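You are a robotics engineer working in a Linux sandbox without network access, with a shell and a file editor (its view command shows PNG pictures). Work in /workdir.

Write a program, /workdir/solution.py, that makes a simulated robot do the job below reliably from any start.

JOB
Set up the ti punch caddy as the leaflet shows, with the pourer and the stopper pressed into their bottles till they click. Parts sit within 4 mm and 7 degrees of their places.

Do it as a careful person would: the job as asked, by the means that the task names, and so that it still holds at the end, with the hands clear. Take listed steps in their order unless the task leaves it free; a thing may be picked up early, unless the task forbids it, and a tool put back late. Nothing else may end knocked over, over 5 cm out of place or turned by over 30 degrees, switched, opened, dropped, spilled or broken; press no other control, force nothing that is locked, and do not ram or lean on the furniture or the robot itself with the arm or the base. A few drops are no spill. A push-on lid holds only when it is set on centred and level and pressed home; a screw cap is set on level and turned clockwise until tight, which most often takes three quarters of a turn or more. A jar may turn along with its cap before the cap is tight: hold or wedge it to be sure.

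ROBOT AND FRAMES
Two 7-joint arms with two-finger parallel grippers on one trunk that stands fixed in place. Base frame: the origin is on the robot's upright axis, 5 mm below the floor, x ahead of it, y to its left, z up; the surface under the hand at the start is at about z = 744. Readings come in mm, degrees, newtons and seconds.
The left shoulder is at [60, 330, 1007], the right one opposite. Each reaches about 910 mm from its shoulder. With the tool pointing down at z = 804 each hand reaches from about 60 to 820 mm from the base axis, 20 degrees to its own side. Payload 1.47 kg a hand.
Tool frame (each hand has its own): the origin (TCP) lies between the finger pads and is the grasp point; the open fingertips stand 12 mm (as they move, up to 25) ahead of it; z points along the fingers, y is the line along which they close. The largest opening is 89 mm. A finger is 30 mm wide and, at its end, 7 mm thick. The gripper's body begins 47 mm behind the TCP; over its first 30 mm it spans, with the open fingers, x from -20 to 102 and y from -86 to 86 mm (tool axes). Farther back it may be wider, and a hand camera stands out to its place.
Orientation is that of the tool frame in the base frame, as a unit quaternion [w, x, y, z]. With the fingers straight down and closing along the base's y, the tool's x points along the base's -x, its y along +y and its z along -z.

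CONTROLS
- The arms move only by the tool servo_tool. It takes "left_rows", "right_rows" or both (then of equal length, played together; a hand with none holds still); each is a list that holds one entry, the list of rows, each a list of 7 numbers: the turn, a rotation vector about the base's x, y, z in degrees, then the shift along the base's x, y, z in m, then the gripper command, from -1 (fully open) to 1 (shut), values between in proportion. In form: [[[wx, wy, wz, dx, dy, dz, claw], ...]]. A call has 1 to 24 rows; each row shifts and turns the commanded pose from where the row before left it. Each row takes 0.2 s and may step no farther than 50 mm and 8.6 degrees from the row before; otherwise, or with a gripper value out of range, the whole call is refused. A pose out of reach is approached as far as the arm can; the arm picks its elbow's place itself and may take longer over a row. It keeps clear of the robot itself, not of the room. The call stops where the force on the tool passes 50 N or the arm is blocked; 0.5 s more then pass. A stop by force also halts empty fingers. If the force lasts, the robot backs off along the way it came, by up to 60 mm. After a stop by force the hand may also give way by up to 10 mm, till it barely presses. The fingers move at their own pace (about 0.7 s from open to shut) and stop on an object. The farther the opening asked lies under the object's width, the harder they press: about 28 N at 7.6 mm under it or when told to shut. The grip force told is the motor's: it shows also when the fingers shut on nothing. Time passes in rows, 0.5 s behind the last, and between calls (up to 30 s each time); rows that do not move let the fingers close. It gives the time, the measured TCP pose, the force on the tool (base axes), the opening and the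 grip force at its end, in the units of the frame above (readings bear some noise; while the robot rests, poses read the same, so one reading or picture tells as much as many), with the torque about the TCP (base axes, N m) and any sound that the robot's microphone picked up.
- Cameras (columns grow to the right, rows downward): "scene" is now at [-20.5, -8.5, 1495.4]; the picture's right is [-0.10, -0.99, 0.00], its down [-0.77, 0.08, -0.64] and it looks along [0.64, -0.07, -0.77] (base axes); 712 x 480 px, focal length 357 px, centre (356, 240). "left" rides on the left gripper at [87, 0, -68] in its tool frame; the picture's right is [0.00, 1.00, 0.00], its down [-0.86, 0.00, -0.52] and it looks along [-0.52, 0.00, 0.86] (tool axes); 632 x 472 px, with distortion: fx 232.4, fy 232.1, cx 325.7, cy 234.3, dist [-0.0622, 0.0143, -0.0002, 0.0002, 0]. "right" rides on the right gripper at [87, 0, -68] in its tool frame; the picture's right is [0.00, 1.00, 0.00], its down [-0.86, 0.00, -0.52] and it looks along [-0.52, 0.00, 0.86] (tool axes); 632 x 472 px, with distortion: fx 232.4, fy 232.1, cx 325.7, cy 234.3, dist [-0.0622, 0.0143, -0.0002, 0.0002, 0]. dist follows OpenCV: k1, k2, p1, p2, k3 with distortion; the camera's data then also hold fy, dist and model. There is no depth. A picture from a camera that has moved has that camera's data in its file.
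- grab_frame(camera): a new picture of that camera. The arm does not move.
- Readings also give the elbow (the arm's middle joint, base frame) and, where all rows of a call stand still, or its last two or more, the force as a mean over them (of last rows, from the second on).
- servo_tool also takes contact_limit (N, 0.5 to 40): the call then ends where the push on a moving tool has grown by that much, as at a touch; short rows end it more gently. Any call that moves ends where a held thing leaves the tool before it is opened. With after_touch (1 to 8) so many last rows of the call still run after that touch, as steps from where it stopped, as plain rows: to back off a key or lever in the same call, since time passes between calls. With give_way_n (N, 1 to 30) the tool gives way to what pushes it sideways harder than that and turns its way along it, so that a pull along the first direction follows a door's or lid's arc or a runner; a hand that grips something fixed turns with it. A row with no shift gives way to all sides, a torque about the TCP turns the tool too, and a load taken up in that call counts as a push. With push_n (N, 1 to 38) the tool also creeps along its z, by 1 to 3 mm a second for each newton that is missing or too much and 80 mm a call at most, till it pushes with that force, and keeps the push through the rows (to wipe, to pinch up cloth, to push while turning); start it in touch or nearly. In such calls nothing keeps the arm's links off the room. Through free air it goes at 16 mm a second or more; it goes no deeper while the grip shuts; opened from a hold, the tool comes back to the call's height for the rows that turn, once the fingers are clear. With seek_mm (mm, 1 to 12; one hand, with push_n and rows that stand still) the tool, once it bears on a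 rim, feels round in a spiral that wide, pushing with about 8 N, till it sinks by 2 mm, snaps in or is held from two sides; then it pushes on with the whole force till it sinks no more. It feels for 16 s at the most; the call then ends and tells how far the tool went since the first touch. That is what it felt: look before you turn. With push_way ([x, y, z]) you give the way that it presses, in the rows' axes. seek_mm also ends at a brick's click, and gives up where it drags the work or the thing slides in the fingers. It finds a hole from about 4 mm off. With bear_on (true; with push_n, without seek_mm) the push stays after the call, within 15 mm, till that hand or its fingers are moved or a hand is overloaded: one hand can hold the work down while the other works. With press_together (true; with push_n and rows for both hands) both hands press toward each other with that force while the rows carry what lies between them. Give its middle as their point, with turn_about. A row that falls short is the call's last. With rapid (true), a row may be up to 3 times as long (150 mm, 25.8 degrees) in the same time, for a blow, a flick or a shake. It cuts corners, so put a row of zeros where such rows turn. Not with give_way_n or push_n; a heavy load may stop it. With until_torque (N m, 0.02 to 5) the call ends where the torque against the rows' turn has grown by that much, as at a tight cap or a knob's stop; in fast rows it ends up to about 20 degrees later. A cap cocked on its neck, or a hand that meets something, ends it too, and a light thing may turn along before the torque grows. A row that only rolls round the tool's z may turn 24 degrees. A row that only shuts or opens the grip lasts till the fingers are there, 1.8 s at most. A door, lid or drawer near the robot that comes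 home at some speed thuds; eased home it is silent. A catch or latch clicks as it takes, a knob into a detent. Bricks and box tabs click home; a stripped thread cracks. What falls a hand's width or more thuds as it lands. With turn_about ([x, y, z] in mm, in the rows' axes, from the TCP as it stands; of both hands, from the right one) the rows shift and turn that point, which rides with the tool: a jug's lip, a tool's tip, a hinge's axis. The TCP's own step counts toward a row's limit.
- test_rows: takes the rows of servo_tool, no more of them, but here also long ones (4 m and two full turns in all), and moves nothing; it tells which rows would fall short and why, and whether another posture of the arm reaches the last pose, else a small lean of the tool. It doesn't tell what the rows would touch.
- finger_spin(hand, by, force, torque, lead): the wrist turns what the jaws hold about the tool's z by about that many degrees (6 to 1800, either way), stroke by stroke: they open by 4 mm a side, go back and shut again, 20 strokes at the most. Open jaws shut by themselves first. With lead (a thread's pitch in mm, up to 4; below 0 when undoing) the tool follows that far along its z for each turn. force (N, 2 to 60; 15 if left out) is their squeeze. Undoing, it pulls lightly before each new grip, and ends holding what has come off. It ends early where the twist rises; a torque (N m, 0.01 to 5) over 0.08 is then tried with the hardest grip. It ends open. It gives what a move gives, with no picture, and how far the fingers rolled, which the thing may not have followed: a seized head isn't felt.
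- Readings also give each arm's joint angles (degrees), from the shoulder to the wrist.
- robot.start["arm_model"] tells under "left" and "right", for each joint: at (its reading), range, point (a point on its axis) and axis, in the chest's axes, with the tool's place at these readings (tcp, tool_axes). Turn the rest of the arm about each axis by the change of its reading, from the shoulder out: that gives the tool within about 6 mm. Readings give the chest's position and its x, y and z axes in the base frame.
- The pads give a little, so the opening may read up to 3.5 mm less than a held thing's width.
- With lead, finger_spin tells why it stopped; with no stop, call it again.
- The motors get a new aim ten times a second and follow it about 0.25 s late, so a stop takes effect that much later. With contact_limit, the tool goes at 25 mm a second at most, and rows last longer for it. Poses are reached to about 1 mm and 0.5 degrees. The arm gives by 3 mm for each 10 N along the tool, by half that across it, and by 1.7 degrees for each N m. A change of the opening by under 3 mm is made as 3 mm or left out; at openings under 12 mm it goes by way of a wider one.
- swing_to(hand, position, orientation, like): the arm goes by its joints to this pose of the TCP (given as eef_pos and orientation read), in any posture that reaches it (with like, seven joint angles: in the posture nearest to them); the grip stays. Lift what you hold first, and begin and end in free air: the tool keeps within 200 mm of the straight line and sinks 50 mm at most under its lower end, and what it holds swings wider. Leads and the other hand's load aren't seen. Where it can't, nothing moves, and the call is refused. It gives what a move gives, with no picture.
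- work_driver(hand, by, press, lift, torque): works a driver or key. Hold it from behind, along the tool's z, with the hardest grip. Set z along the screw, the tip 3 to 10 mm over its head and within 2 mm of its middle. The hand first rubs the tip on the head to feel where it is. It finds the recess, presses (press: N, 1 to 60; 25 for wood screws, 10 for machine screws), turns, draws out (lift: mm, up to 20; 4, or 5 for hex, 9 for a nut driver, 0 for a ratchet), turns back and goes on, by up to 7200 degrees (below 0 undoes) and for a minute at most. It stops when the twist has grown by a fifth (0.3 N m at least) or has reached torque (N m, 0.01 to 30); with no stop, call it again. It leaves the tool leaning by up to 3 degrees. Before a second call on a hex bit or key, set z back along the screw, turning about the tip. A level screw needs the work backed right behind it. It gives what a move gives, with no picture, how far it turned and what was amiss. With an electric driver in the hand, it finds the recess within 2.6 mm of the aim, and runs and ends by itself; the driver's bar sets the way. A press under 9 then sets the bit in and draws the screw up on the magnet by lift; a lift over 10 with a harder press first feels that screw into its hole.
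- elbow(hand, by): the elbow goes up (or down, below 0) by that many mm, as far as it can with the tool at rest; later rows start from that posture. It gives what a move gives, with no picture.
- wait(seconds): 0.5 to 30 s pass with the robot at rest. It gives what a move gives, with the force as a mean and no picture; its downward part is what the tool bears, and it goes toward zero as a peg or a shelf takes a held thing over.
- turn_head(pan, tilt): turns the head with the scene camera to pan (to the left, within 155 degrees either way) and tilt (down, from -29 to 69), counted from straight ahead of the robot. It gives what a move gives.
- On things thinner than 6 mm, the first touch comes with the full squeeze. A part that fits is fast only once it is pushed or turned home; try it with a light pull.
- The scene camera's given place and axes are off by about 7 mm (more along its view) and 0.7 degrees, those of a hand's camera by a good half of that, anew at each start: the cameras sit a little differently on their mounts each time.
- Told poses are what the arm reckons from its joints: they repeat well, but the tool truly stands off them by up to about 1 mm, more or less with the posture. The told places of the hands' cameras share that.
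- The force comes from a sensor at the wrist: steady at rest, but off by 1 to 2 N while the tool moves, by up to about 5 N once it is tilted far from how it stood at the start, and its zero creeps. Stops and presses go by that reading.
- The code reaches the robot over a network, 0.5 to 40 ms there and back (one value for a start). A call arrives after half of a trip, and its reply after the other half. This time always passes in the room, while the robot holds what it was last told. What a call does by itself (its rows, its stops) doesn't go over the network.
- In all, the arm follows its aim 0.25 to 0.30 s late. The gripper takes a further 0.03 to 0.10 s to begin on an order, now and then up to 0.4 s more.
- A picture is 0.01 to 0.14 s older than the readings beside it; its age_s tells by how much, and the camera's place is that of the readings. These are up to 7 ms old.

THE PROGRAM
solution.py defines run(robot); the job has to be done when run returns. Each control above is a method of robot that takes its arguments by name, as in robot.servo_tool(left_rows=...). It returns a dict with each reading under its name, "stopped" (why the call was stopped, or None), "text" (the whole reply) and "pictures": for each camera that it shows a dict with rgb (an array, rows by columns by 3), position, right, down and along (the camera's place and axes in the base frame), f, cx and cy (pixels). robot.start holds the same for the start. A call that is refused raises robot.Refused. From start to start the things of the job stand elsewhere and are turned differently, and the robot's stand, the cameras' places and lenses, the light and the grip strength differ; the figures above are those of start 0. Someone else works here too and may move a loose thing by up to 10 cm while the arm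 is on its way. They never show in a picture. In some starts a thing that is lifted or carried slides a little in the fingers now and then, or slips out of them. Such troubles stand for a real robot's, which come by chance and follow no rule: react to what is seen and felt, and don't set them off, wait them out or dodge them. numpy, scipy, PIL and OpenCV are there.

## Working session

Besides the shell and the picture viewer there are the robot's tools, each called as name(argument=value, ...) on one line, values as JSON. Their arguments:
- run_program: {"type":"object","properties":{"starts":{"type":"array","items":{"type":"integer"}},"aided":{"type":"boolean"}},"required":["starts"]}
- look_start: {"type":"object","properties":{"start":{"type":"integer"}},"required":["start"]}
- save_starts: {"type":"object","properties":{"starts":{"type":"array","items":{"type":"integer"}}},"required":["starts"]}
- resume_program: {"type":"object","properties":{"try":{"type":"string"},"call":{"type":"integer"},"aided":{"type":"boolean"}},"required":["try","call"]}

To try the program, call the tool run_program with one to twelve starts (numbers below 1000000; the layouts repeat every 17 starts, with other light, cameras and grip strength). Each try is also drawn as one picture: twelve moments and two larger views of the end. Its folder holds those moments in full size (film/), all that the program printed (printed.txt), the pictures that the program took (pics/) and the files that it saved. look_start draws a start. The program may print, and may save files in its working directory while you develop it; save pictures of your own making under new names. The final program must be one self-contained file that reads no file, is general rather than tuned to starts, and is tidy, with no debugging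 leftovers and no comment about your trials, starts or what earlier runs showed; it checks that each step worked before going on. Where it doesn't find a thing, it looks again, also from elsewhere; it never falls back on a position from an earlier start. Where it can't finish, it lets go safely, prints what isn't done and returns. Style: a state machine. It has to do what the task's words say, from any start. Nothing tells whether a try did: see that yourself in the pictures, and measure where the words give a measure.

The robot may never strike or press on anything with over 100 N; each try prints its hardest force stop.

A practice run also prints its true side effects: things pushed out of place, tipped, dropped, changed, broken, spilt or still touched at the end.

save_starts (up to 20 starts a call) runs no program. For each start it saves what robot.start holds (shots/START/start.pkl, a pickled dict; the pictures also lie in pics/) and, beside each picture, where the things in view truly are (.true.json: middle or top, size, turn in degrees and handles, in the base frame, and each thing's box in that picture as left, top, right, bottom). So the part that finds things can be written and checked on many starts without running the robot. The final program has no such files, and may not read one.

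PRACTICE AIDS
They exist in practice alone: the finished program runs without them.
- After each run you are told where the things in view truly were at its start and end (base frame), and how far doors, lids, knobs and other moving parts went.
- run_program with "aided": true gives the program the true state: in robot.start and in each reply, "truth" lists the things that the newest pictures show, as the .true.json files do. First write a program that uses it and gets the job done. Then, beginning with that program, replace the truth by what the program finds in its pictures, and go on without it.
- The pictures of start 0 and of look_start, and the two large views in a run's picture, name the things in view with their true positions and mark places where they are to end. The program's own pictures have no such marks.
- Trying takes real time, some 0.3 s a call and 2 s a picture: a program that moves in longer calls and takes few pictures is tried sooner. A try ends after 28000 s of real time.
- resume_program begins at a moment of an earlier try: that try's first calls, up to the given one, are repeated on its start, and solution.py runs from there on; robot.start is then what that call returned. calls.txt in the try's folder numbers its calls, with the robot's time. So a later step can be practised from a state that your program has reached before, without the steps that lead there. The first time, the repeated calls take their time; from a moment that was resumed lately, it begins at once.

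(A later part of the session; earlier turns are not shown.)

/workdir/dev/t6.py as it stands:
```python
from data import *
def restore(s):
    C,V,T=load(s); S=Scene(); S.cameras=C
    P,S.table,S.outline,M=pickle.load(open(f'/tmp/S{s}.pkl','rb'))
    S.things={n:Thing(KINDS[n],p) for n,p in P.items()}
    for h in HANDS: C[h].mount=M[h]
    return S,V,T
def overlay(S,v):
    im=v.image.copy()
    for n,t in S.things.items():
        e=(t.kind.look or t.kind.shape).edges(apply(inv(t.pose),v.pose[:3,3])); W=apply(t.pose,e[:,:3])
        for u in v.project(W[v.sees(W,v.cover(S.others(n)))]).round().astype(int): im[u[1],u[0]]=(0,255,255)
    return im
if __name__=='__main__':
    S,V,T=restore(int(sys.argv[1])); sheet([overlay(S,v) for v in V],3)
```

```bash
cd /workdir && cat L; cat N; grep -E "\] ([A-Z]+ |  plan)" runs/036_start50/log.txt | grep -vE "REACH|GRASP|LIFT|CARRY|RELEASE" | cut -c1-130 | tail -75 | head -48; grep -E "fit [0-9]+ lime" runs/036_start50/log.txt | cut -c1-170
```

```text
#!/bin/bash
# L start from-regex [lines]
f=$(ls -d runs/*_start$1 | tail -1)/log.txt
sed -n "/$2/,\$p" $f | sed -e 's/stopped in row [0-9]* ([a-z]* hand): the force on the tool changed by as much as was asked.*got/TOUCH/' -e 's/; the commanded pose is now the measured one//' -e 's/stopped in row [0-9]* ([a-z]* hand)://' -e "s/{'contact_limit': \(.*\)}/c\1/" -e 's/  */ /g' -e 's/,//g' -e 's/TRUE-err/E/' | head -${3:-60}
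#!/bin/bash
# N start regex [before] [after] [max]  (no fit lines)
./L $1 . 99999 | grep -v '\] fit ' | grep -m${5:-1} -B${3:-10} -A${4:-2} -E "$2" | cut -c1-${W:-150}
[392 574s] PLAN stick
[392 574s]   plan stick left cost 1.3 w 7 -29/59 > -29/60 [702.4 178.3 747.8] [703.1 180.  747.5]
[402 593s] ADJUST stick
[406 598s] INSPECT stick
[416 606s] CHOOSE stick
[416 606s] SURVEY None
[449 651s] CHOOSE None
[449 651s] PLAN lime
[449 651s]   plan lime left cost 4.6 w 51 90/-15 > -171/-15 [655.1 292.4 774.5] [400.  360.  739.8]
[463 702s] LAY lime
[472 710s] PLAN lime
[472 710s]   plan lime left cost 0.8 w 51 -180/-15 > 142/-15 [396.8 359.2 739.9] [655.9 296.1 772.9]
[485 728s] INSERT lime
[494 754s] INSPECT lime
[509 771s] PLAN lime
[509 771s]   plan lime left cost 4.0 w 51 135/-15 > -172/-15 [655.4 297.6 776.5] [400.  360.  739.8]
[525 801s] LAY lime
[534 809s] PLAN lime
[534 809s]   plan lime left cost 0.9 w 51 -180/-15 > 142/-15 [401.6 360.3 739.9] [655.2 295.4 773.5]
[546 827s] INSERT lime
[555 842s] INSPECT lime
[557 843s] PRINT inspect: no camera gets a view of the lime
[557 843s] RECOVER lime
[557 843s] SURVEY lime
[588 875s] CHOOSE lime
[588 875s] INSPECT pourer
[607 898s] CHOOSE pourer
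[607 898s] INSPECT lime
[609 902s] PRINT inspect: no camera gets a view of the lime
[609 902s] RECOVER lime
[609 902s] SURVEY lime
[609 902s] PRINT survey: the left arm has no free way
[609 902s] RECOVER lime
[609 902s] SURVEY lime
[609 902s] PRINT survey: the left arm has no free way
[609 902s] RECOVER lime
[609 902s] SURVEY lime
[609 902s] PRINT survey: the left arm has no free way
[609 902s] RECOVER lime
[609 902s] SURVEY lime
[609 902s] PRINT survey: the left arm has no free way
[609 902s] RECOVER lime
[609 902s] SURVEY lime
[609 902s] PRINT survey: the left arm has no free way
[609 902s] RECOVER lime
[609 902s] SURVEY lime
[609 902s] PRINT survey: the left arm has no free way
[609 902s] RECOVER lime
[34 42s]   fit 28 lime [7, 8, 9] d [ 1.7  1.4 -0.   0.  -0.  -0. ] met 1.00 ev 0.97 TRUE-err [-0.3 -0.8 -1.2] yaw 138 tilt 0/0
[278 407s]   fit 218 lime [46] d [-0.1 -0.7  0.  -0.  -0.  -0. ] met 1.00 ev 1.00 TRUE-err [-0.3 -1.5 -1.2] yaw 138 tilt 0/0
[278 407s]   fit 219 lime [46] d [-0.1 -0.7  0.  -0.  -0.  -0. ] met 1.00 ev 1.00 TRUE-err [-0.3 -1.5 -1.2] yaw 138 tilt 0/0
[285 415s]   fit 220 lime [47] d [-0.3  0.1  0.1 -0.   0.  -0. ] met 0.82 ev 0.87 TRUE-err [ 0.3 -0.4 -1. ] yaw 138 tilt 0/0
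[289 420s]   fit 221 lime [48] d [ 0.7 -0.2  0.1 -0.  -0.   0. ] met 0.40 ev 0.56 TRUE-err [-1.  -0.8 -1.2] yaw 137 tilt 0/0
[315 466s]   fit 224 lime [49, 50, 51] d [-1.3 -2.3  0.7 -0.  -0.   0. ] met 0.96 ev 0.95 TRUE-err [-0.7 -1.3 -0.1] yaw 134 tilt 0/0
[449 651s]   fit 779 lime [74, 75, 76] d [ 0.5 -1.4  0.9  0.  -0.   0. ] met 0.95 ev 1.00 TRUE-err [ 0.1 -1.6  0.5] yaw 134 tilt 0/0
[453 686s]   fit 784 lime [77] d [-1.  -2.6 -0.  -0.   0.   0. ] met 1.00 ev 1.00 TRUE-err [-0.9 -4.2  1.7] yaw 134 tilt 0/0
[453 686s]   fit 785 lime [77] d [-1.1 -1.  -0.  -0.   0.  -0. ] met 1.00 ev 1.00 TRUE-err [-1.  -2.6  0.5] yaw 134 tilt 0/0
[460 695s]   fit 786 lime [78] d [ 0.8 -0.1 -0.1  0.  -0.   0. ] met 0.53 ev 0.60 TRUE-err [ 0.  -4.5  2.5] yaw 135 tilt 0/0
[465 703s]   fit 787 lime [79] d [ 0.1 -0.5 -0.2 -0.   0.  -0. ] met 0.85 ev 0.82 TRUE-err [ 3.2 -0.5  1.7] yaw 134 tilt 0/0
[472 710s]   fit 788 lime [80] d [-3.4 -0.7  0.1 -0.   0.   0. ] met 1.00 ev 0.99 TRUE-err [-1.2 -0.8 -1.1] yaw 134 tilt 0/0
[472 710s]   fit 789 lime [80] d [-3.4 -0.7  0.1 -0.   0.   0. ] met 1.00 ev 0.99 TRUE-err [-1.2 -0.8 -1.1] yaw 134 tilt 0/0
[475 714s]   fit 790 lime [81] d [-0.3  0.   0.1  0.   0.  -0. ] met 1.00 ev 0.99 TRUE-err [-1.6 -0.8 -1.1] yaw 134 tilt 0/0
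[475 714s]   fit 791 lime [81] d [-0.2  0.   0.1  0.   0.  -0. ] met 1.00 ev 0.99 TRUE-err [-1.4 -0.8 -1. ] yaw 134 tilt 0/0
[482 722s]   fit 792 lime [82] d [-0.  -0.3  0.2  0.   0.  -0. ] met 0.88 ev 0.83 TRUE-err [-1.3 -1.  -0.7] yaw 134 tilt 0/0
[487 729s]   fit 793 lime [83] d [ 0.3  0.2 -0.1  0.   0.   0. ] met 0.69 ev 0.99 TRUE-err [-1.  -0.6 -1. ] yaw 135 tilt 0/0
[509 771s]   fit 796 lime [84, 85, 86] d [0.2 2.2 3.  0.  0.  0. ] met 0.97 ev 0.95 TRUE-err [-0.6 -0.4 -0.5] yaw 138 tilt 0/7
[515 787s]   fit 797 lime [87] d [-0.9  3.4  0.1  0.   0.  -0. ] met 0.78 ev 0.99 TRUE-err [-1.5  3.  -1.2] yaw 138 tilt 0/7
[515 787s]   fit 798 lime [87] d [-0.4  2.5  0.1  0.   0.   0. ] met 0.78 ev 0.99 TRUE-err [-1.   2.  -0.4] yaw 138 tilt 0/7
[522 795s]   fit 799 lime [88] d [ 0.1  0.1 -0.   0.   0.   0. ] met 0.22 ev 0.85 TRUE-err [-1.3  2.4 -2.4] yaw 139 tilt 0/9
[527 802s]   fit 800 lime [89] d [ 0.  -0.8  0.1 -0.   0.  -0. ] met 0.51 ev 0.73 TRUE-err [-3.6  0.  -2.5] yaw 139 tilt 0/9
[534 809s]   fit 801 lime [90] d [ 1.7 -0.   0.1 -0.   0.  -0. ] met 1.00 ev 0.99 TRUE-err [-0.4 -0.7 -1.1] yaw 139 tilt 0/0
[534 809s]   fit 802 lime [90] d [ 1.7 -0.   0.1 -0.   0.  -0. ] met 1.00 ev 0.99 TRUE-err [-0.4 -0.7 -1.1] yaw 139 tilt 0/0
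[537 813s]   fit 803 lime [91] d [0.1 0.1 0.1 0.  0.  0. ] met 1.00 ev 0.98 TRUE-err [-0.3 -0.6 -1.1] yaw 139 tilt 0/0
[537 813s]   fit 804 lime [91] d [0.2 0.1 0.1 0.  0.  0. ] met 1.00 ev 0.98 TRUE-err [-0.3 -0.6 -1.1] yaw 139 tilt 0/0
[543 820s]   fit 805 lime [92] d [ 0.  -0.3 -0.1 -0.   0.  -0. ] met 0.74 ev 0.98 TRUE-err [-0.9 -1.2 -1.4] yaw 140 tilt 0/0
[548 828s]   fit 806 lime [93] d [ 0.1  0.1 -0.1 -0.  -0.   0. ] met 0.65 ev 0.68 TRUE-err [-0.6 -0.7 -1.4] yaw 140 tilt 0/0
[588 875s]   fit 816 lime [102, 103, 104] d [ 1.2 -1.4  0.7 -0.  -0.  -0. ] met 0.99 ev 1.00 TRUE-err [ 0.1 -0.3 -0.4] yaw 143 tilt 0/0
```

```bash
cd /workdir && cat src/50_scene.py
```

```text
# ------------------------------------------------------------------- scene

AREA = ((250, 1200), (-750, 750))                       # where the table may lie
POSE_ERROR = (0.45, 0.45, 0.45, 0.05, 0.05, 0.05)       # of the tool, from one view to another
RANGE_ERROR = 1.5                                       # of a thing's distance, as its size tells it
ON_TABLE = (8, 8, 0, 0, 0, 5)                           # how far a thing may be off its guessed pose
PROPPED = (8, 8, 4, 3, 3, 5)
IN_SEAT = (1.2, 1.2, 0.7, 0.2, 0.2, 0)
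LEANING = (0.7, 0.7, 0.7, 2, 2, 0)
FIRM = (0.3, 1, 0.3, 0.12, 0.12, 0.12)                  # in the fingers, in the tool's axes
SLID = (3, 1, 3, 1, 6, 1)
SUNK = (0.6, 0.6, 3, 0.2, 0.2, 0.2)
UNMOVED = (0.7, 0.7, 0.3, 0, 0, 0.15)
LEANS = np.vstack([ring(1.3 * k, 0, max(6 * k, 1)) for k in range(5)])
GOOD_TURN, GOOD_LEAN = 3.5, 1.8                         # of a part in its seat
GOOD_OFFSET = (3.3, 3.3, 2.2)                           # of a part in a shallow recess
MERITS = (0.47, 0.4, 0.33)                              # of colours times edges, as more views come in
CANDIDATES = 4                                          # how many doubtful places a search brings up
UNSEEN = 0.3                                            # what a hidden point counts for


class Place(Enum):
    """Where a loose thing may have come to rest."""
    TABLE = auto()
    BOARD = auto()
    PROPPED = auto()


def grid(limits, pitch):
    axes = [np.arange(low, high + pitch / 2, pitch) for low, high in limits]
    return np.stack(np.meshgrid(*axes, indexing="ij"), axis=-1).reshape(-1, len(axes)).astype(float)


def shown(colour, points, looks):
    """The share of the visible points, along the last axis, that show the colour."""
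    total, count = 0.0, 0.0
    for view, cover in looks:
        uv = view.project(points)
        seen = view.sees(points, cover, uv)
        total, count = total + dot(sample(view.colour(colour), uv), seen), count + seen.sum(-1)
    lacking = np.maximum(0.3 * len(looks) * points.shape[-2] - count, 0)
    return (total + UNSEEN * lacking) / (count + lacking)


def likeness(probes, poses, looks):
    """How well the pictures show the probes' colours at each pose, from 0 to 1."""
    shares = [shown(colour, points @ poses[:, :3, :3].transpose(0, 2, 1) + poses[:, None, :3, 3], looks)
              for colour, points in probes]
    return np.exp(np.log(np.maximum(shares, 0.01)).mean(0))


class Scene:
    """What the hands' cameras have found out about the table and the things on it."""

    def __init__(self):
        self.cameras = {hand: Camera() for hand in HANDS}
        self.table = 740.0
        self.outline = None
        self.things = {}

    def others(self, *names):
        return [thing for name, thing in self.things.items() if name not in names]

    def seat(self, name):
        seat = self.things[PARTS[name].base].pose @ PARTS[name].seat
        return spun(seat, heading(self.things["caddy"].pose[:, 0]) - heading(seat[:, 0]))

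    def seated(self, name, pose=None):
        """Whether the part stands in its seat, however it is turned."""
        if name not in PARTS or not {name, PARTS[name].base} <= self.things.keys():
            return False
        pose = self.things[name].pose if pose is None else pose
        limits = GOOD_OFFSET if PARTS[name].shallow else 16
        return np.linalg.norm((pose - self.seat(name))[:3, 3] / limits) < 1 and lean(pose) < 15

    def leans(self, name):
        return KINDS[name].tall and lean(self.things[name].pose) > GOOD_LEAN

    def misturn(self, name):
        """By how much a seated part is turned from how it should stand."""
        angle = heading(self.things[name].pose[:, 0]) - heading(self.things["caddy"].pose[:, 0])
        return wrap(angle, PARTS[name].period) if PARTS[name].period else 0.0

    def put(self, name, pose):
        """Notes a thing's pose; the parts seated in it go along."""
        change = pose @ inv(self.things[name].pose)
        for other, part in PARTS.items():
            if part.base == name and other in self.things and self.seated(other):
                self.put(other, change @ self.things[other].pose)
        self.things[name].pose = pose

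    def hover(self, name, pose):
        """The pose above this one at which the part is clear of what it stands in or lies against."""
        rise = PARTS[name].depth if self.seated(name, pose) else 35 * (lean(pose) > 45)
        return shift(z=HOVER + rise) @ pose

    def inset(self, spots):
        """How far inside the table's edge the spots lie."""
        inward = unit(np.roll(self.outline, -1, axis=0) - self.outline)[:, ::-1] * (-1, 1)
        return dot(spots[:, None] - self.outline, inward).min(1)

    def room(self, spots, name):
        """How far the spots lie from all things but the named one, as seen from above."""
        clouds = [apply(thing.pose, thing.kind.shape.cloud)[:, :2] for thing in self.others(name)]
        return cKDTree(np.vstack(clouds + [np.zeros((1, 2))])).query(spots)[0]

    def ledge(self, spots):
        """The height of the board that lies at each spot; 0 where the table is bare."""
        heights = np.zeros(len(spots))
        for board in (self.things[name] for name in ("caddy", "block") if name in self.things):
            local = (spots - board.pose[:2, 3]) @ board.pose[:2, :2]
            corner = board.kind.shape.cloud.max(0)
            heights[(np.abs(local) < corner[:2]).all(1)] = corner[2]
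        return heights

    def find_table(self, views):
        spots = grid(AREA, 10)
        points = np.c_[spots, np.full(len(spots), self.table)][:, None] + ring(4, 0, 3)
        bare = spots[shown("table", points, [(view, view.cover()) for view in views]) > 0.55]
        self.outline = cv2.convexHull(bare.astype(np.float32))[:, 0] if len(bare) > 500 else None
        return self.outline is not None

    def find_mounts(self, views):
        """Places each camera on its hand by where the open fingers appear."""
        for camera in self.cameras.values():
            own = [view for view in views if view.camera is camera]
            view, told = own[0], inv(camera.told)
            edge = finger_edges(view.width).edges(camera.told[:3, 3])
            points, ahead = apply(told, edge[:, :3]), apply(told, edge[:, :3] + edge[:, 3:])
            normal = 1.5 * unit(view.pixels(ahead) - view.pixels(points))[:, ::-1] * (1, -1)
            shifts = grid(((-14, 14), (-12, 12), (-12, 16)), 1.2) * (1, 1, 1.6)
            uv = view.pixels(points - shifts[:, None])
            image = np.log(np.mean([v.image for v in own], axis=0) + 10)
            contrast = np.linalg.norm(sample(image, uv + normal) - sample(image, uv - normal), axis=-1)
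            camera.mount = camera.told @ shift(*shifts[np.minimum(contrast, 1).mean(1).argmax()])

    def calibrate(self, views):
        """Measures the cameras' mounts and the table's height on the fingers and the caddy."""
        caddy, cameras = self.things["caddy"], list(self.cameras.values())

        def mounts(x):
            return {c: nudged(c.mount, step) for c, step in zip(cameras, x.reshape(-1, 6))}

        def place(x):
            mount, pose = mounts(x), nudged(caddy.pose, x[12:18])
            return [inv(nudged(view.tool, error) @ mount[view.camera]) @ pose
                    for view, error in zip(views, x[18:].reshape(-1, 6))
                    ] + [inv(mount[view.camera]) for view in views]

        tracks = [(view, caddy.kind.shape, view.cover(self.others("caddy"))) for view in views]
        tracks += [(view, finger_edges(view.width), None) for view in views]
        sigma = (3, 3, 3, 0.3, 0.3, 0.3) * 2 + (9, 9, 9, 0, 0, 3) + POSE_ERROR * len(views)
        x, met = fit_edges(tracks, place, sigma, (9, 7, 5, 3, 2, 1.5))
        if met > 0.6:
            for camera, mount in mounts(x).items():
                camera.mount = mount
            caddy.pose = nudged(caddy.pose, x[12:18])
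            self.table = caddy.pose[2, 3]
        return met > 0.6

    def orient(self, views):
        """Finds the table and the caddy, and measures the cameras on them."""
        self.find_mounts(views)
        if not self.find_table(views):
            return False
        pose, score = next(self.search("caddy", views))
        self.things["caddy"] = Thing(KINDS["caddy"], pose)
        return score > 0.4 and self.calibrate(views)

    def search(self, name, views, place=Place.TABLE, near=None):
        """The poses at which a thing's colours show best, and how well."""
        kind, looks, best = KINDS[name], self.looks(name, views), 0
        raised, propped = place is Place.BOARD, place is Place.PROPPED
        rests = kind.props if propped else kind.rests if near is None else kind.rests_like(self.things[name].pose)
        spots = grid(AREA if near is None else [(c - 130, c + 130) for c in near[:2]], kind.pitch[0])
        room = self.room(spots, name)
        free = self.ledge(spots) > 0 if raised else room < 70 if propped else (room > 9) & (self.inset(spots) > 20)
        spots = np.c_[spots, np.zeros(len(spots))][free]
        for rest in rests if free.any() else ():
            base = shift(z=self.table) @ kind.resting(rest)
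            probes, (pitch, turning) = kind.seen(rest).probes, kind.seen(rest).pitch

            def poses(places):
                T = turn("z", places[:, 2]) @ base
                T[:, :2, 3] += places[:, :2]
                T[:, 2, 3] += raised and self.ledge(places[:, :2])
                return T.astype(np.float32)

            def fittest(places, probes, count):
                score = likeness(probes, poses(places), looks)
                order = np.argsort(-score)[:count]
                return places[order[score[order] >= 0.3 * score.max()]], score.max()

            likely, _ = fittest(spots, probes[:1], 100 * turning)
            for _ in range(CANDIDATES):
                places, tries = likely, np.arange(0, 360, turning)[:, None] * UP
                for scale, count in zip((1, 0.6, 0.4, 0.2, 0.1, 0.05), (30, 30, 10, 3, 1, 1)):
                    places, score = fittest((places[:, None] + tries).reshape(-1, 3), probes, count)
                    tries = grid([(-1, 1)] * 3, 1) * (pitch, pitch, turning) * scale
                yield poses(places)[0].astype(float), score
                likely = likely[np.linalg.norm((likely - places)[:, :2], axis=1) > 30 + 40 * propped]
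                best = max(best, score)
                if (best > 0.7 and not propped) or not len(likely):
                    break

    def refine(self, name, pose, views, sigma=ON_TABLE, about=None, roll=0, reaches=(6, 4, 3, 2, 1.5)):
        """Fits a thing's edges; returns its pose and the share of its edges that were met.

        sigma is its freedom in the frame `about`, and roll that around its own axis.
        """
        about = shift(*pose[:3, 3]) if about is None else about
        sights = [np.r_[unit((about - view.pose)[:3, 3]), 0, 0, 0] for view in views]
        errors = np.r_[np.multiply(POSE_ERROR, len(views) > 1), RANGE_ERROR]

        def moved(x):
            return about @ nudged(np.eye(4), x[:6]) @ inv(about) @ pose @ turn("z", x[6])

        def place(x):
            return [inv(nudged(view.pose, error[:6] + error[6] * sight)) @ moved(x)
                    for view, sight, error in zip(views, sights, x[7:].reshape(-1, 7))]

        kind = KINDS[name].seen(pose)
        shape = kind.look or kind.shape
        reaches = (20, 12, *reaches) if shape.colour else reaches
        tracks = [(view, shape, cover) for view, cover in self.looks(name, views)]
        x, met = fit_edges(tracks, place, np.r_[sigma, roll, np.tile(errors, len(views))], reaches)
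        return moved(x), met

    def looks(self, name, views):
        return [(view, view.cover(self.others(name))) for view in views]

    def evidence(self, name, pose, views):
        return likeness(KINDS[name].seen(pose).probes, pose[None], self.looks(name, views))[0]

    def find(self, name, views, merit=0.26, places=(Place.TABLE,), near=None, rival=0):
        """Searches for a thing and notes where it is, unless a rival fit meets more of its edges."""
        best = None
        for place in places:
            for guess, score in self.search(name, views, place, near):
                if score > merit and (near is None or score > 0.6):
                    pose, met = self.refine(name, guess, views, PROPPED if place is Place.PROPPED else ON_TABLE)
                    if met > max(0.45, rival) and score * met > merit:
                        best, merit = pose, score * met
            if merit > MERITS[0]:
                break
        if best is not None:
            self.things.setdefault(name, Thing(KINDS[name], best))
            self.put(name, best)
            self.read_label(name, views)
        return best is not None

    def track(self, name, views, sigma, turns=((0, 0, 0),), least=0.5, roll=0):
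        """Measures a thing anew close to where it was, trying each of these turns about its own axes."""
        guesses = [self.things[name].pose @ nudged(np.eye(4), np.r_[0, 0, 0, vector]) for vector in turns]
        fits = [self.refine(name, guess, views, sigma, roll=roll) for guess in guesses]
        pose, met = max(fits, key=lambda fit: fit[1])
        if met > least:
            self.put(name, pose)
        return met > least

    def track_seated(self, name, views):
        """Measures where a part stands in its seat, and whether a tall one leans."""
        if not KINDS[name].tall:
            return self.track(name, views, IN_SEAT)
        return (self.track(name, views, IN_SEAT, least=0.75)
                or self.track(name, views, LEANING, LEANS, least=0.45))

    def track_held(self, name, view):
        """Measures how a part lies in the fingers; false if it does not show there."""
        pose, pads = self.things[name].pose, view.tool @ shift(z=15)
        roll = 3 * (lean(pose) > 45 and bool(PARTS[name].period))
        guesses = [(pose @ turn("z", angle), FIRM, pads, abs(angle) / 300)
                   for angle in ((0, -12, 12, -24, 24, -36, 36) if roll else (0,))]
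        guesses += [(shift(z=-drop) @ pose, SUNK, shift(*pads[:3, 3]), 0.14) for drop in range(3, 28, 5)]
        guesses += [(pads @ shift(x, 0, z) @ turn("y", angle) @ inv(pads) @ pose, SLID, pads, 0.3)
                    for x, z, angle in itertools.product((0, -6, 6), (0, -6, 6), (0, -14, 14))]
        best, merit = pose, 0
        for guess, sigma, about, doubt in guesses:
            if merit < 0.88 - doubt and not (doubt and PARTS[name].soft):
                fitted, met = self.refine(name, guess, [view], sigma, about, roll)
                if met - doubt > merit + 0.02:
                    best, merit = fitted, met - doubt
        if merit > 0.35:
            self.things[name].pose = best
        return merit > 0.35 or (PARTS[name].soft and self.evidence(name, pose, [view]) > 0.6)

    def measure(self, name, views):
        """Measures how a part stands and is turned in its seat; false if the views leave that open."""
        if PARTS[name].shallow:
            self.track(PARTS[name].base, views, UNMOVED)
        period, there = PARTS[name].period, self.track_seated(name, views)
        if KINDS[name].label or not period:
            return there and self.read_label(name, views)
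        sigma, leans = (LEANING, LEANS[:19]) if KINDS[name].tall else (IN_SEAT, LEANS[:1])
        turns = [tilt + angle * UP for tilt in leans for angle in range(0, period, 12)]
        return self.track(name, views, sigma, turns, least=0.6, roll=10)

    def locate(self, name, views):
        """Measures a part that rests in its seat or on the table, or finds it nearby."""
        pose = self.things[name].pose
        if self.seated(name):
            return self.track_seated(name, views)
        lying, best, merit = lean(pose) > 45, pose, 0
        guesses = [(self.rested(name, rest, angle), 0.08 * rank)
                   for rank, rest in enumerate(KINDS[name].rests_like(pose)) for angle in {0, -3 * lying, 3 * lying}]
        for guess, doubt in guesses + [(pose, 0.02)]:
            fitted, met = self.refine(name, guess, views, (3, 3, 0.3, 0, 0, 5 * lying))
            if met - doubt > merit:
                best, merit = fitted, met - doubt
        middle = apply(pose, KINDS[name].shape.cloud).mean(0)
        if merit < 0.75 and self.find(name, views, near=middle, rival=merit + 0.15):
            return True
        there = merit > 0.55 or (merit > 0.38 and merit * self.evidence(name, best, views) > 0.2)
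        if there:
            self.put(name, best)
        return there

    def account_for(self, name, views, merit):
        """Finds a thing by a fit of that merit; at the least merit, it may also show faintly where it was."""
        known, seated = name in self.things, self.seated(name)
        if name not in PARTS:
            return (known and self.locate(name, views)) or self.find(name, views, merit)
        return ((seated and self.track_seated(name, views)) or (known and self.find_seated(name, views))
                or self.find(name, views, MERITS[0] if seated else merit, Place)
                or (known and merit == MERITS[-1] and self.locate(name, views)))

    def find_seated(self, name, views):
        """Whether a part has fallen into its seat."""
        pose, met = self.refine(name, self.seat(name), views, (4, 4, 2, 1, 1, 0))
        if met > 0.55:
            self.things[name].pose = pose
        return met > 0.55

    def settle(self, name, inserted):
        """Lets a released part sink into its seat or onto the table."""
        thing = self.things[name]
        if inserted:
            seat = self.seat(name)
            thing.pose = spun(seat, heading(thing.pose[:, 0]) - heading(seat[:, 0]))
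        else:
            thing.pose = self.rested(name, thing.kind.rests_like(thing.pose)[0])

    def rested(self, name, rest, angle=0):
        """A thing's pose if it comes to rest in that way on what is under it, turned by the angle."""
        T = self.things[name].pose @ inv(rest)
        height = self.table + (name in PARTS) * self.ledge(T[None, :2, 3])[0]
        return shift(*T[:2, 3], height) @ turn("z", heading(T[:, 0]) + angle) @ KINDS[name].resting(rest)

    def watch(self, view, handled):
        """Follows loose things, other than the handled one, that the view shows to have been moved."""
        for name, thing in self.things.items():
            if name == handled or self.seated(name):
                continue
            points = apply(thing.pose, thing.kind.shape.cloud)
            if view.sees(points, view.cover(self.others(name))).mean() > 0.7:
                met = self.refine(name, thing.pose, [view])[1] if self.evidence(name, thing.pose, [view]) < 0.35 else 1
                if met < 0.55:
                    self.find(name, [view], near=points.mean(0), rival=met + 0.2)

    def read_label(self, name, views):
        """Turns a standing bottle so that its label is where it shows; true if sure enough to act on."""
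        thing, score = self.things[name], np.zeros(360)
        if not thing.kind.label or lean(thing.pose) > 15:
            return True
        radius, weights = thing.kind.label
        for view in views:
            pose, _ = self.refine(name, thing.pose, [view], IN_SEAT, reaches=(3, 2, 1.5))
            behind = [other for other in PARTS if self.seated(other)
                      and dot((self.things[other].pose - pose)[:2, 3], (view.pose - pose)[:2, 3]) < 0]
            cover = view.cover(self.others(name, *behind))
            toward = unit(apply(inv(pose), view.pose[:3, 3]) - ring(radius, 50, 360)) * (1, 1, 0)
            facing = (np.clip(2 * dot(unit(toward), ring(1, 0, 360)) - 0.9, 0, 1)
                      * np.clip(3 * np.linalg.norm(toward, axis=1) - 1, 0, 1))
            points = apply(pose, np.stack([ring(radius, z, 360) for z in weights]))
            tones = sample(np.dstack(view.tones), view.project(points))
            signal = np.einsum("zat,zt->a", tones, list(weights.values()))
            vote = np.clip(signal, -1, 1) * facing * view.sees(points, cover).all(0)
            score += sum(np.roll(vote, 90 + k) for k in range(-LABEL_ARC, LABEL_ARC + 1))
        best = np.argmax(score - 0.02 * np.abs(wrap(np.arange(360))))
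        thing.pose = thing.pose @ turn("z", best)
        rivals = np.abs(wrap(np.arange(360) - best)) > max(9, abs(self.misturn(name)) / 2)
        return score[best] - score[rivals].max() > 3
```

```bash
cd /workdir && cat dev/fake.py; cat dev/p5.py; cat dev/p3.py; ./N 50 "INSPECT pourer" 0 30 9 | tail -32 | head -20
```

```text
from r import *
import lib
np.set_printoptions(precision=1,suppress=True,linewidth=200)
class Rob:
    Refused=RuntimeError
    def __init__(s,st): s.start=st
def arms_for(S,replies=None):
    st=pickle.load(open('/workdir/shots/0/start.pkl','rb'))
    A=[Arm(Rob(st),h,S) for h in HANDS]; A[0].other,A[1].other=A[::-1]
    for i,a in enumerate(A):
        if replies: a.reply=replies[i]
        else: setq(a,a.lookout(*PARK))
    return A
def setq(a,q,w=None):
    T=a.kinematics.tool(q); a.reply=dict(a.reply); h=a.hand
    a.reply[h+'_joint angles']=q; a.reply[h+'_eef_pos']=T[:3,3]; a.reply[h+'_orientation']=np.roll(Rotation.from_matrix(T[:3,:3]).as_quat(),1)
    if w is not None: a.reply[h+'_gripper_width']=w
from fake import *
from p3 import desc
R=Run('028_start16'); R2=Run('030_start33'); K=[k for k,f in enumerate(R2.F) if f[2]==[82]][0]
def f(i):
    S=R.scene() if i%2 else R2.scene(K); arms=arms_for(S); rg=np.random.default_rng(i); d=rg.normal(size=3)*(1.5,1.5,3)*(i>0)
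    S.things['stopper'].pose=nudged(S.things['stopper'].pose,[d[0],d[1],0,0,0,d[2]]); o=f'{d}'
    for k in range(4):
        t=plan(S,arms,'stopper',())
        if not t: o+=' NONE'; break
        o+=f' {t.name} {t.arm.hand[0]}{t.cost:.0f} {desc(S.things[t.name].pose@t.grasp)} {t.target[:2,3]}'; S.things[t.name].pose=t.target
        if S.seated('stopper'): break
    print(o,flush=True)
if __name__=='__main__':
    from multiprocessing import Pool
    Pool(2).map(f,range(10),1)
from t6 import *
from fake import arms_for, setq
def desc(T): return f'{heading(T[:3,2]+1e-3*T[:3,0]):.0f}/{(180-lean(T))*np.sign(T[2,0]+1e-3):.0f}'
def f(s):
    S,V,T=restore(s); arms=arms_for(S); out=[]
    for n in('rum','syrup'):
        if n in T: S.things[n].pose=shift(*S.things[n].pose[:3,3])@turn('z',T[n]['yaw'])
    for n in PARTS:
        o=n[:4]+':'
        for k in range(4):
            t0=time.time(); t=plan(S,arms,n,())
            if t is None: o+=' NONE'; S.things[n].pose=S.seat(n); break
            if t.name!=n: o+=' MOVE '+t.name; S.things[t.name].pose=t.target; continue
            o+=f' {t.arm.hand[0].upper()}{t.cost:.0f}{"" if t.width==PARTS[n].width else "w"+str(t.width)} {desc(S.things[n].pose@t.grasp)}>{desc(t.target@t.grasp)}'+(f' {time.time()-t0:.0f}s' if time.time()-t0>10 else '')
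            S.things[n].pose=t.target
            if S.seated(n) and abs(S.misturn(n))<2: break
            o+='(seat)' if S.seated(n) else '(table)'
        out.append(o)
    print(s,' | '.join(out),flush=True)
if __name__=='__main__':
    from multiprocessing import Pool
    Pool(2).map(f,[int(a) for a in sys.argv[1:]] or range(17),1)
--
[588 875s] INSPECT pourer
[591 882s] swing l 0.0 p [489.1 428.2 1007.7] f [1.4 -0.6 0.6] w 88.8 g 0 
[592 882s] test every row is in reach
[593 885s] servo l [ 69.4 48.7 -102.9] p [559.0 477.4 905.3] f [1.8 0.1 0.4] w 88.8 g 0 
[594 886s] swing l 2.0 p [558.2 477.0 904.7] f [2.3 0.5 0.6] w 88.8 g 0 
[597 887s] test every row is in reach
[598 889s] servo l [ -6. -36.3 0.3] p [553.0 440.8 905.3] f [1.5 0.1 0.6] w 88.8 g 0 
[599 891s] swing l 1.0 p [552.6 440.7 905.3] f [1.5 0.3 0.7] w 88.8 g 0 
[600 891s] test every row is in reach
[601 893s] servo l [ -4.8 -24.4 -0.4] p [547.1 416.2 905.5] f [1.7 -0.7 0.5] w 88.8 g 0 
[602 895s] swing l 3.0 p [547.9 416.1 905.0] f [1.8 0.0 0.5] w 88.8 g 0 
[603 895s] test every row is in reach
[604 896s] servo l [ -2.1 -11.9 -0.2] p [545.9 404.1 904.9] f [2.2 -0.1 0.7] w 88.8 g 0 
[605 897s] swing l 4.0 p [546.3 403.7 904.5] f [2.0 0.0 0.5] w 88.8 g 0 
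[607 898s] CHOOSE pourer
[607 898s] INSPECT lime
[609 902s] PRINT inspect: no camera gets a view of the lime
[609 902s] RECOVER lime
[609 902s] SURVEY lime
```

```bash
cd /workdir && cat src/20_kin.py; sed -n '/^class Part/,$p' src/35_things.py; grep -n "def gripper" -A22 src/*.py | cut -d- -f3-
```

```text
# -------------------------------------------------------------- kinematics

class Kinematics:
    """One arm. With all joints at zero it points straight up from its shoulder."""

    LINKS = np.array([[0, 0, 0], [0, 0, 0], [0, 0, 293], [52.5, 0, 0],
                      [-77.5, 0, 342.5], [0, 0, 0], [-76, 0, 97]])
    TOOL = shift(z=149.8) @ turn("z", 180)

    def __init__(self, model, chest):
        self.shoulder = np.add(chest, model["point"][0])
        self.signs = np.where(np.arange(7) % 2, 1.0, np.sign(model["axis"][0][2]))
        self.low, self.high = np.array(model["range"], float).T

    def frames(self, q):
        """Poses of the seven links and the tool, for postures q of shape (..., 7)."""
        q = np.asarray(q, float) * self.signs
        T, out = shift(*self.shoulder), []
        for k, link in enumerate(self.LINKS):
            T = T @ shift(*link) @ turn("zy"[k % 2], q[..., k])
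            out.append(T)
        return np.stack(out + [T @ self.TOOL], axis=-3)

    def tool(self, q):
        return self.frames(q)[..., 7, :, :]

    def slack(self, q):
        """Degrees left to the nearest joint stop."""
        return np.minimum(q - self.low, self.high - q).min(-1)

    def postures(self, T):
        """The elbow-up postures that put the tool at T, and how awkward each is."""
        upper, fore = self.LINKS[2] + self.LINKS[3], self.LINKS[4]
        a, b = np.linalg.norm(upper), np.linalg.norm(fore)
        rake_a, rake_b = np.arctan2(upper[0], upper[2]), np.arctan2(-fore[0], fore[2])
        q7 = np.tile(np.arange(-168.0, 169.0, 1.5), 2)
        side = np.repeat([1.0, -1.0], len(q7) // 2)
        F6 = T @ inv(self.TOOL) @ turn("z", -q7) @ shift(*-self.LINKS[6])
        span = F6[:, :3, 3] - self.shoulder
        d = np.linalg.norm(span, axis=1)
        with np.errstate(invalid="ignore", divide="ignore"):
            q4 = np.arccos((d * d - a * a - b * b) / (2 * a * b)) + rake_a + rake_b
            cone = np.arccos((d * d + b * b - a * a) / (2 * d * b)) + rake_b
            u, v = dot(span, F6[:, :3, 2]) / d, -dot(span, F6[:, :3, 0]) / d
            q6 = np.arctan2(v, u) + side * np.arccos(np.cos(cone) / np.hypot(u, v))
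        ok = np.isfinite(q4 + q6)
        q4, q6, q7, span = np.degrees(q4[ok]), wrap(np.degrees(q6[ok])), q7[ok], span[ok]
        F5 = (F6[ok] @ turn("y", -q6))[:, :3, :3]
        forearm = F5[:, :, 2]
        hinge = unit(np.cross(span, forearm))
        q5 = np.arctan2(dot(hinge, F5[:, :, 0]), dot(hinge, F5[:, :, 1]))
        F4 = np.stack([np.cross(hinge, forearm), hinge, forearm], axis=2)
        F3 = F4 @ turn("y", -q4)[:, :3, :3]
        s = np.where(F3[:, 2, 0] <= 0, 1.0, -1.0)
        q1 = np.arctan2(s * F3[:, 1, 2], s * F3[:, 0, 2])
        q2 = s * np.arccos(np.clip(F3[:, 2, 2], -1, 1))
        q3 = np.arctan2(s * F3[:, 2, 1], -s * F3[:, 2, 0])
        q = np.c_[np.degrees([q1, q2, q3]).T, q4, np.degrees(q5), q6, q7] * self.signs
        swivel = np.degrees(np.arccos(np.clip(dot(hinge, unit(np.cross(UP, span))), -1, 1)))
        slack = self.slack(q)
        awkward = ((swivel / 45) ** 2 + (q[:, 4] / 130) ** 2 + (q7 / 150) ** 2
                   + (np.maximum(25 - slack, 0) / 12) ** 2 + (np.maximum(50 - q4, 0) / 15) ** 2)
        ok = (slack > 6) & (swivel < 75) & (q4 < 158) & (q6 < 135)
        return q[ok], awkward[ok]

    def settle(self, q, T):
        """The posture nearest to q that puts the tool at T, or None."""
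        q = np.array(q, float)
        scale = np.array([1, 1, 1, 4, 4, 4.0])
        for _ in range(30):
            F = self.frames(q)
            error = difference(F[7], T) * scale
            if np.abs(error).max() < 0.1:
                return q if self.slack(q) > 3 else None
            axes = np.array([F[k, :3, 2 - k % 2] for k in range(7)]) * self.signs[:, None]
            J = (np.c_[np.radians(np.cross(axes, F[7, :3, 3] - F[:7, :3, 3])), axes] * scale).T
            step = J.T @ np.linalg.solve(J @ J.T + 0.003 * np.eye(6), error)
            q += step * min(1.0, 12 / np.abs(step).max())
        return None


class Part:
    """Where a part belongs, and how it can be held.

    A hold is the tool's tilt from the part's axis, a height on that axis, and how far that point
    lies from the fingertips and from the pads' lower side. A pinch only serves to move a lying
    part to a better spot: it is a height on the axis, the width there, and the jaws' skew.
    """
    base: str                       # the thing that takes it
    seat: np.ndarray                # its pose in that thing's frame
    depth: float                    # how far it goes in
    entered: float                  # the height over its seat below which it may be let go
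    period: int                     # the turn after which it looks the same; 0 if it is round
    width: float                    # at a hold
    holds: list
    pinches: tuple = ()
    cap: float = 0                  # the height at which it is pressed home, if it has to be
    twists: tuple = ()              # its holds once it is seated, where those differ
    belly: tuple = None             # the width and the holds once it has fallen, where those differ
    soft: bool = False

    @property
    def shallow(self):
        """Whether its height does not tell if it is in its seat or on the rim."""
        return self.depth < self.entered


def neck_holds(z, half):
    shares = (0, 1, 2), (15, 0.9, 1.5), (30, 0.85, 1.1), (45, 0.85, 0.85), (60, 1.1, 0.85), (75, 1.3, 0.9)
    return [(tilt, z, half * tip, min(half * side, 15)) for tilt, tip, side in shares]


def belly_holds(z):
    return [(tilt, z, 12, 15) for tilt in (45, 60, 75, 90)]


def collar_holds(z):
    return [(90, z, 9, 8), (75, z, 5.5, 13), (60, z, 6, 22), (45, z, 6, 23), (25, z, 4, 10), (0, z, 5, 15)]


PARTS = {
    "rum": Part("caddy", shift(SEATS["rum"][0], 0, 14), 24, 10, 360, 24.6, neck_holds(158, 12),
                belly=(52, belly_holds(75))),
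    "pourer": Part("rum", shift(z=170), 18, 13.5, 360, 25.6, collar_holds(6),
                   [(6, 25.6, 0), (6, 28, 25), (-10, 13.8, 0), (30, 6.4, 0)], 15,
                   [(0, 6, 3.5, 15), (15, 6, 3, 10), (30, 7, 4, 8), (45, 7, 4, 6), (90, 6, 9, 3.5)]),
    "syrup": Part("caddy", shift(SEATS["syrup"][0], 0, 18), 20, 9, 360, 22.2, neck_holds(116, 9),
                  belly=(42, belly_holds(53))),
    "stopper": Part("syrup", shift(z=125), 15, 11, 0, 23.6, collar_holds(7),
                    [(8, 23.6, 0), (-9, 12, 0), (7, 27, 30), (7, 26.5, 45),
                     (1.3, 32, 60), (0.7, 32, 70), (0.2, 30.5, 80), (0, 29, 90)], 14),
    "lime": Part("caddy", shift(SEATS["lime"][0], 0, 33), 5, 9, 0, 51,
                 [(0, 6, 3, 15), (15, 7.5, 3, 8), (30, 8.5, 4, 6), (45, 9.2, 5, 5), (60, 8.6, 6, 4)], soft=True),
    "glass": Part("caddy", shift(SEATS["glass"][0], 0, 24), 14, 7, 0, 56,
                  [(tilt, 68, 16, 15) for tilt in range(0, 61, 15)] + [(75, 54, 14, 15), (90, 50, 14, 15)]),
    "stick": Part("caddy", shift(SEATS["stick"][0], 0, 7), 31, 15, 72, 7,
                  [(90, 125, 6.5, 15), (90, 100, 5, 15), (75, 145, 5.5, 19), (60, 150, 5.5, 23)],
                  [(150, 7, 0), (110, 7, 0), (70, 7, 0)]),
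}

# From where a seated part is measured: the height looked at, the camera's distance and elevation,
# its best bearings in the part's frame, and the least number of such views.
AROUND = range(0, 360, 30)
SIGHTS = {
    "rum": (90, 180, 42, (-25, -155), 1),
    "pourer": (25, 105, 42, (150, 210, 180, 300, 330), 2),
    "syrup": (60, 160, 42, (-25, -155), 1),
    "stopper": (5, 130, 55, AROUND, 0),
    "lime": (10, 150, 45, AROUND, 2),
    "glass": (55, 170, 62, AROUND, 0),
    "stick": (175, 120, 55, AROUND, 1),
}


src/30_shapes.py:163:def gripper(width):
    """The hand's solids in the tool frame; the first four are the fingers."""
    tip, y = fingertip(width), width / 2
    steps = ((15.5, y, y + 7, 0, 15), (15.5, y, y + 14, 15, 48), (18, y + 3, y + 24, 42, 62),
             (16, 14, 54 + 0.36 * width, 60, 95))
    solids = [box((-x, x), (s * inner, s * outer), (tip - back, tip - front))
              for x, inner, outer, front, back in steps for s in (-1, 1)]
    return np.array(solids + [
        box((-24, 27), (-54, 54), (-80, -47)), box((-38, 38), (-54, 54), (-175, -80)),
        box((-55, -30), (-18, 18), (-118, -80)), box((68, 108), (-22, 22), (-104, -61)),
        box((35, 90), (-20, 20), (-128, -92))])


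def finger_edges(width):
    """The edges of the hand that its own camera sees."""
    tip, edges = fingertip(width), [straight_edge((27.1, -20, -47), (27.1, 20, -47), 14)]
    for s in (-1, 1):
        y = s * (width / 2 + 0.1)
        outer = s * (width / 2 + 7.05)
        edges += [straight_edge((-9, y, tip), (9, y, tip), 10),
                  straight_edge((-14.9, y, tip - 9), (-14.9, y, tip - 37), 14),
                  straight_edge((15.7, y + 3 * s, tip - 1.3), (15.7, y + 6 * s, tip - 1.3), 4),
                  straight_edge((15.7, outer, tip - 3), (15.7, outer, tip - 15), 8)]
```

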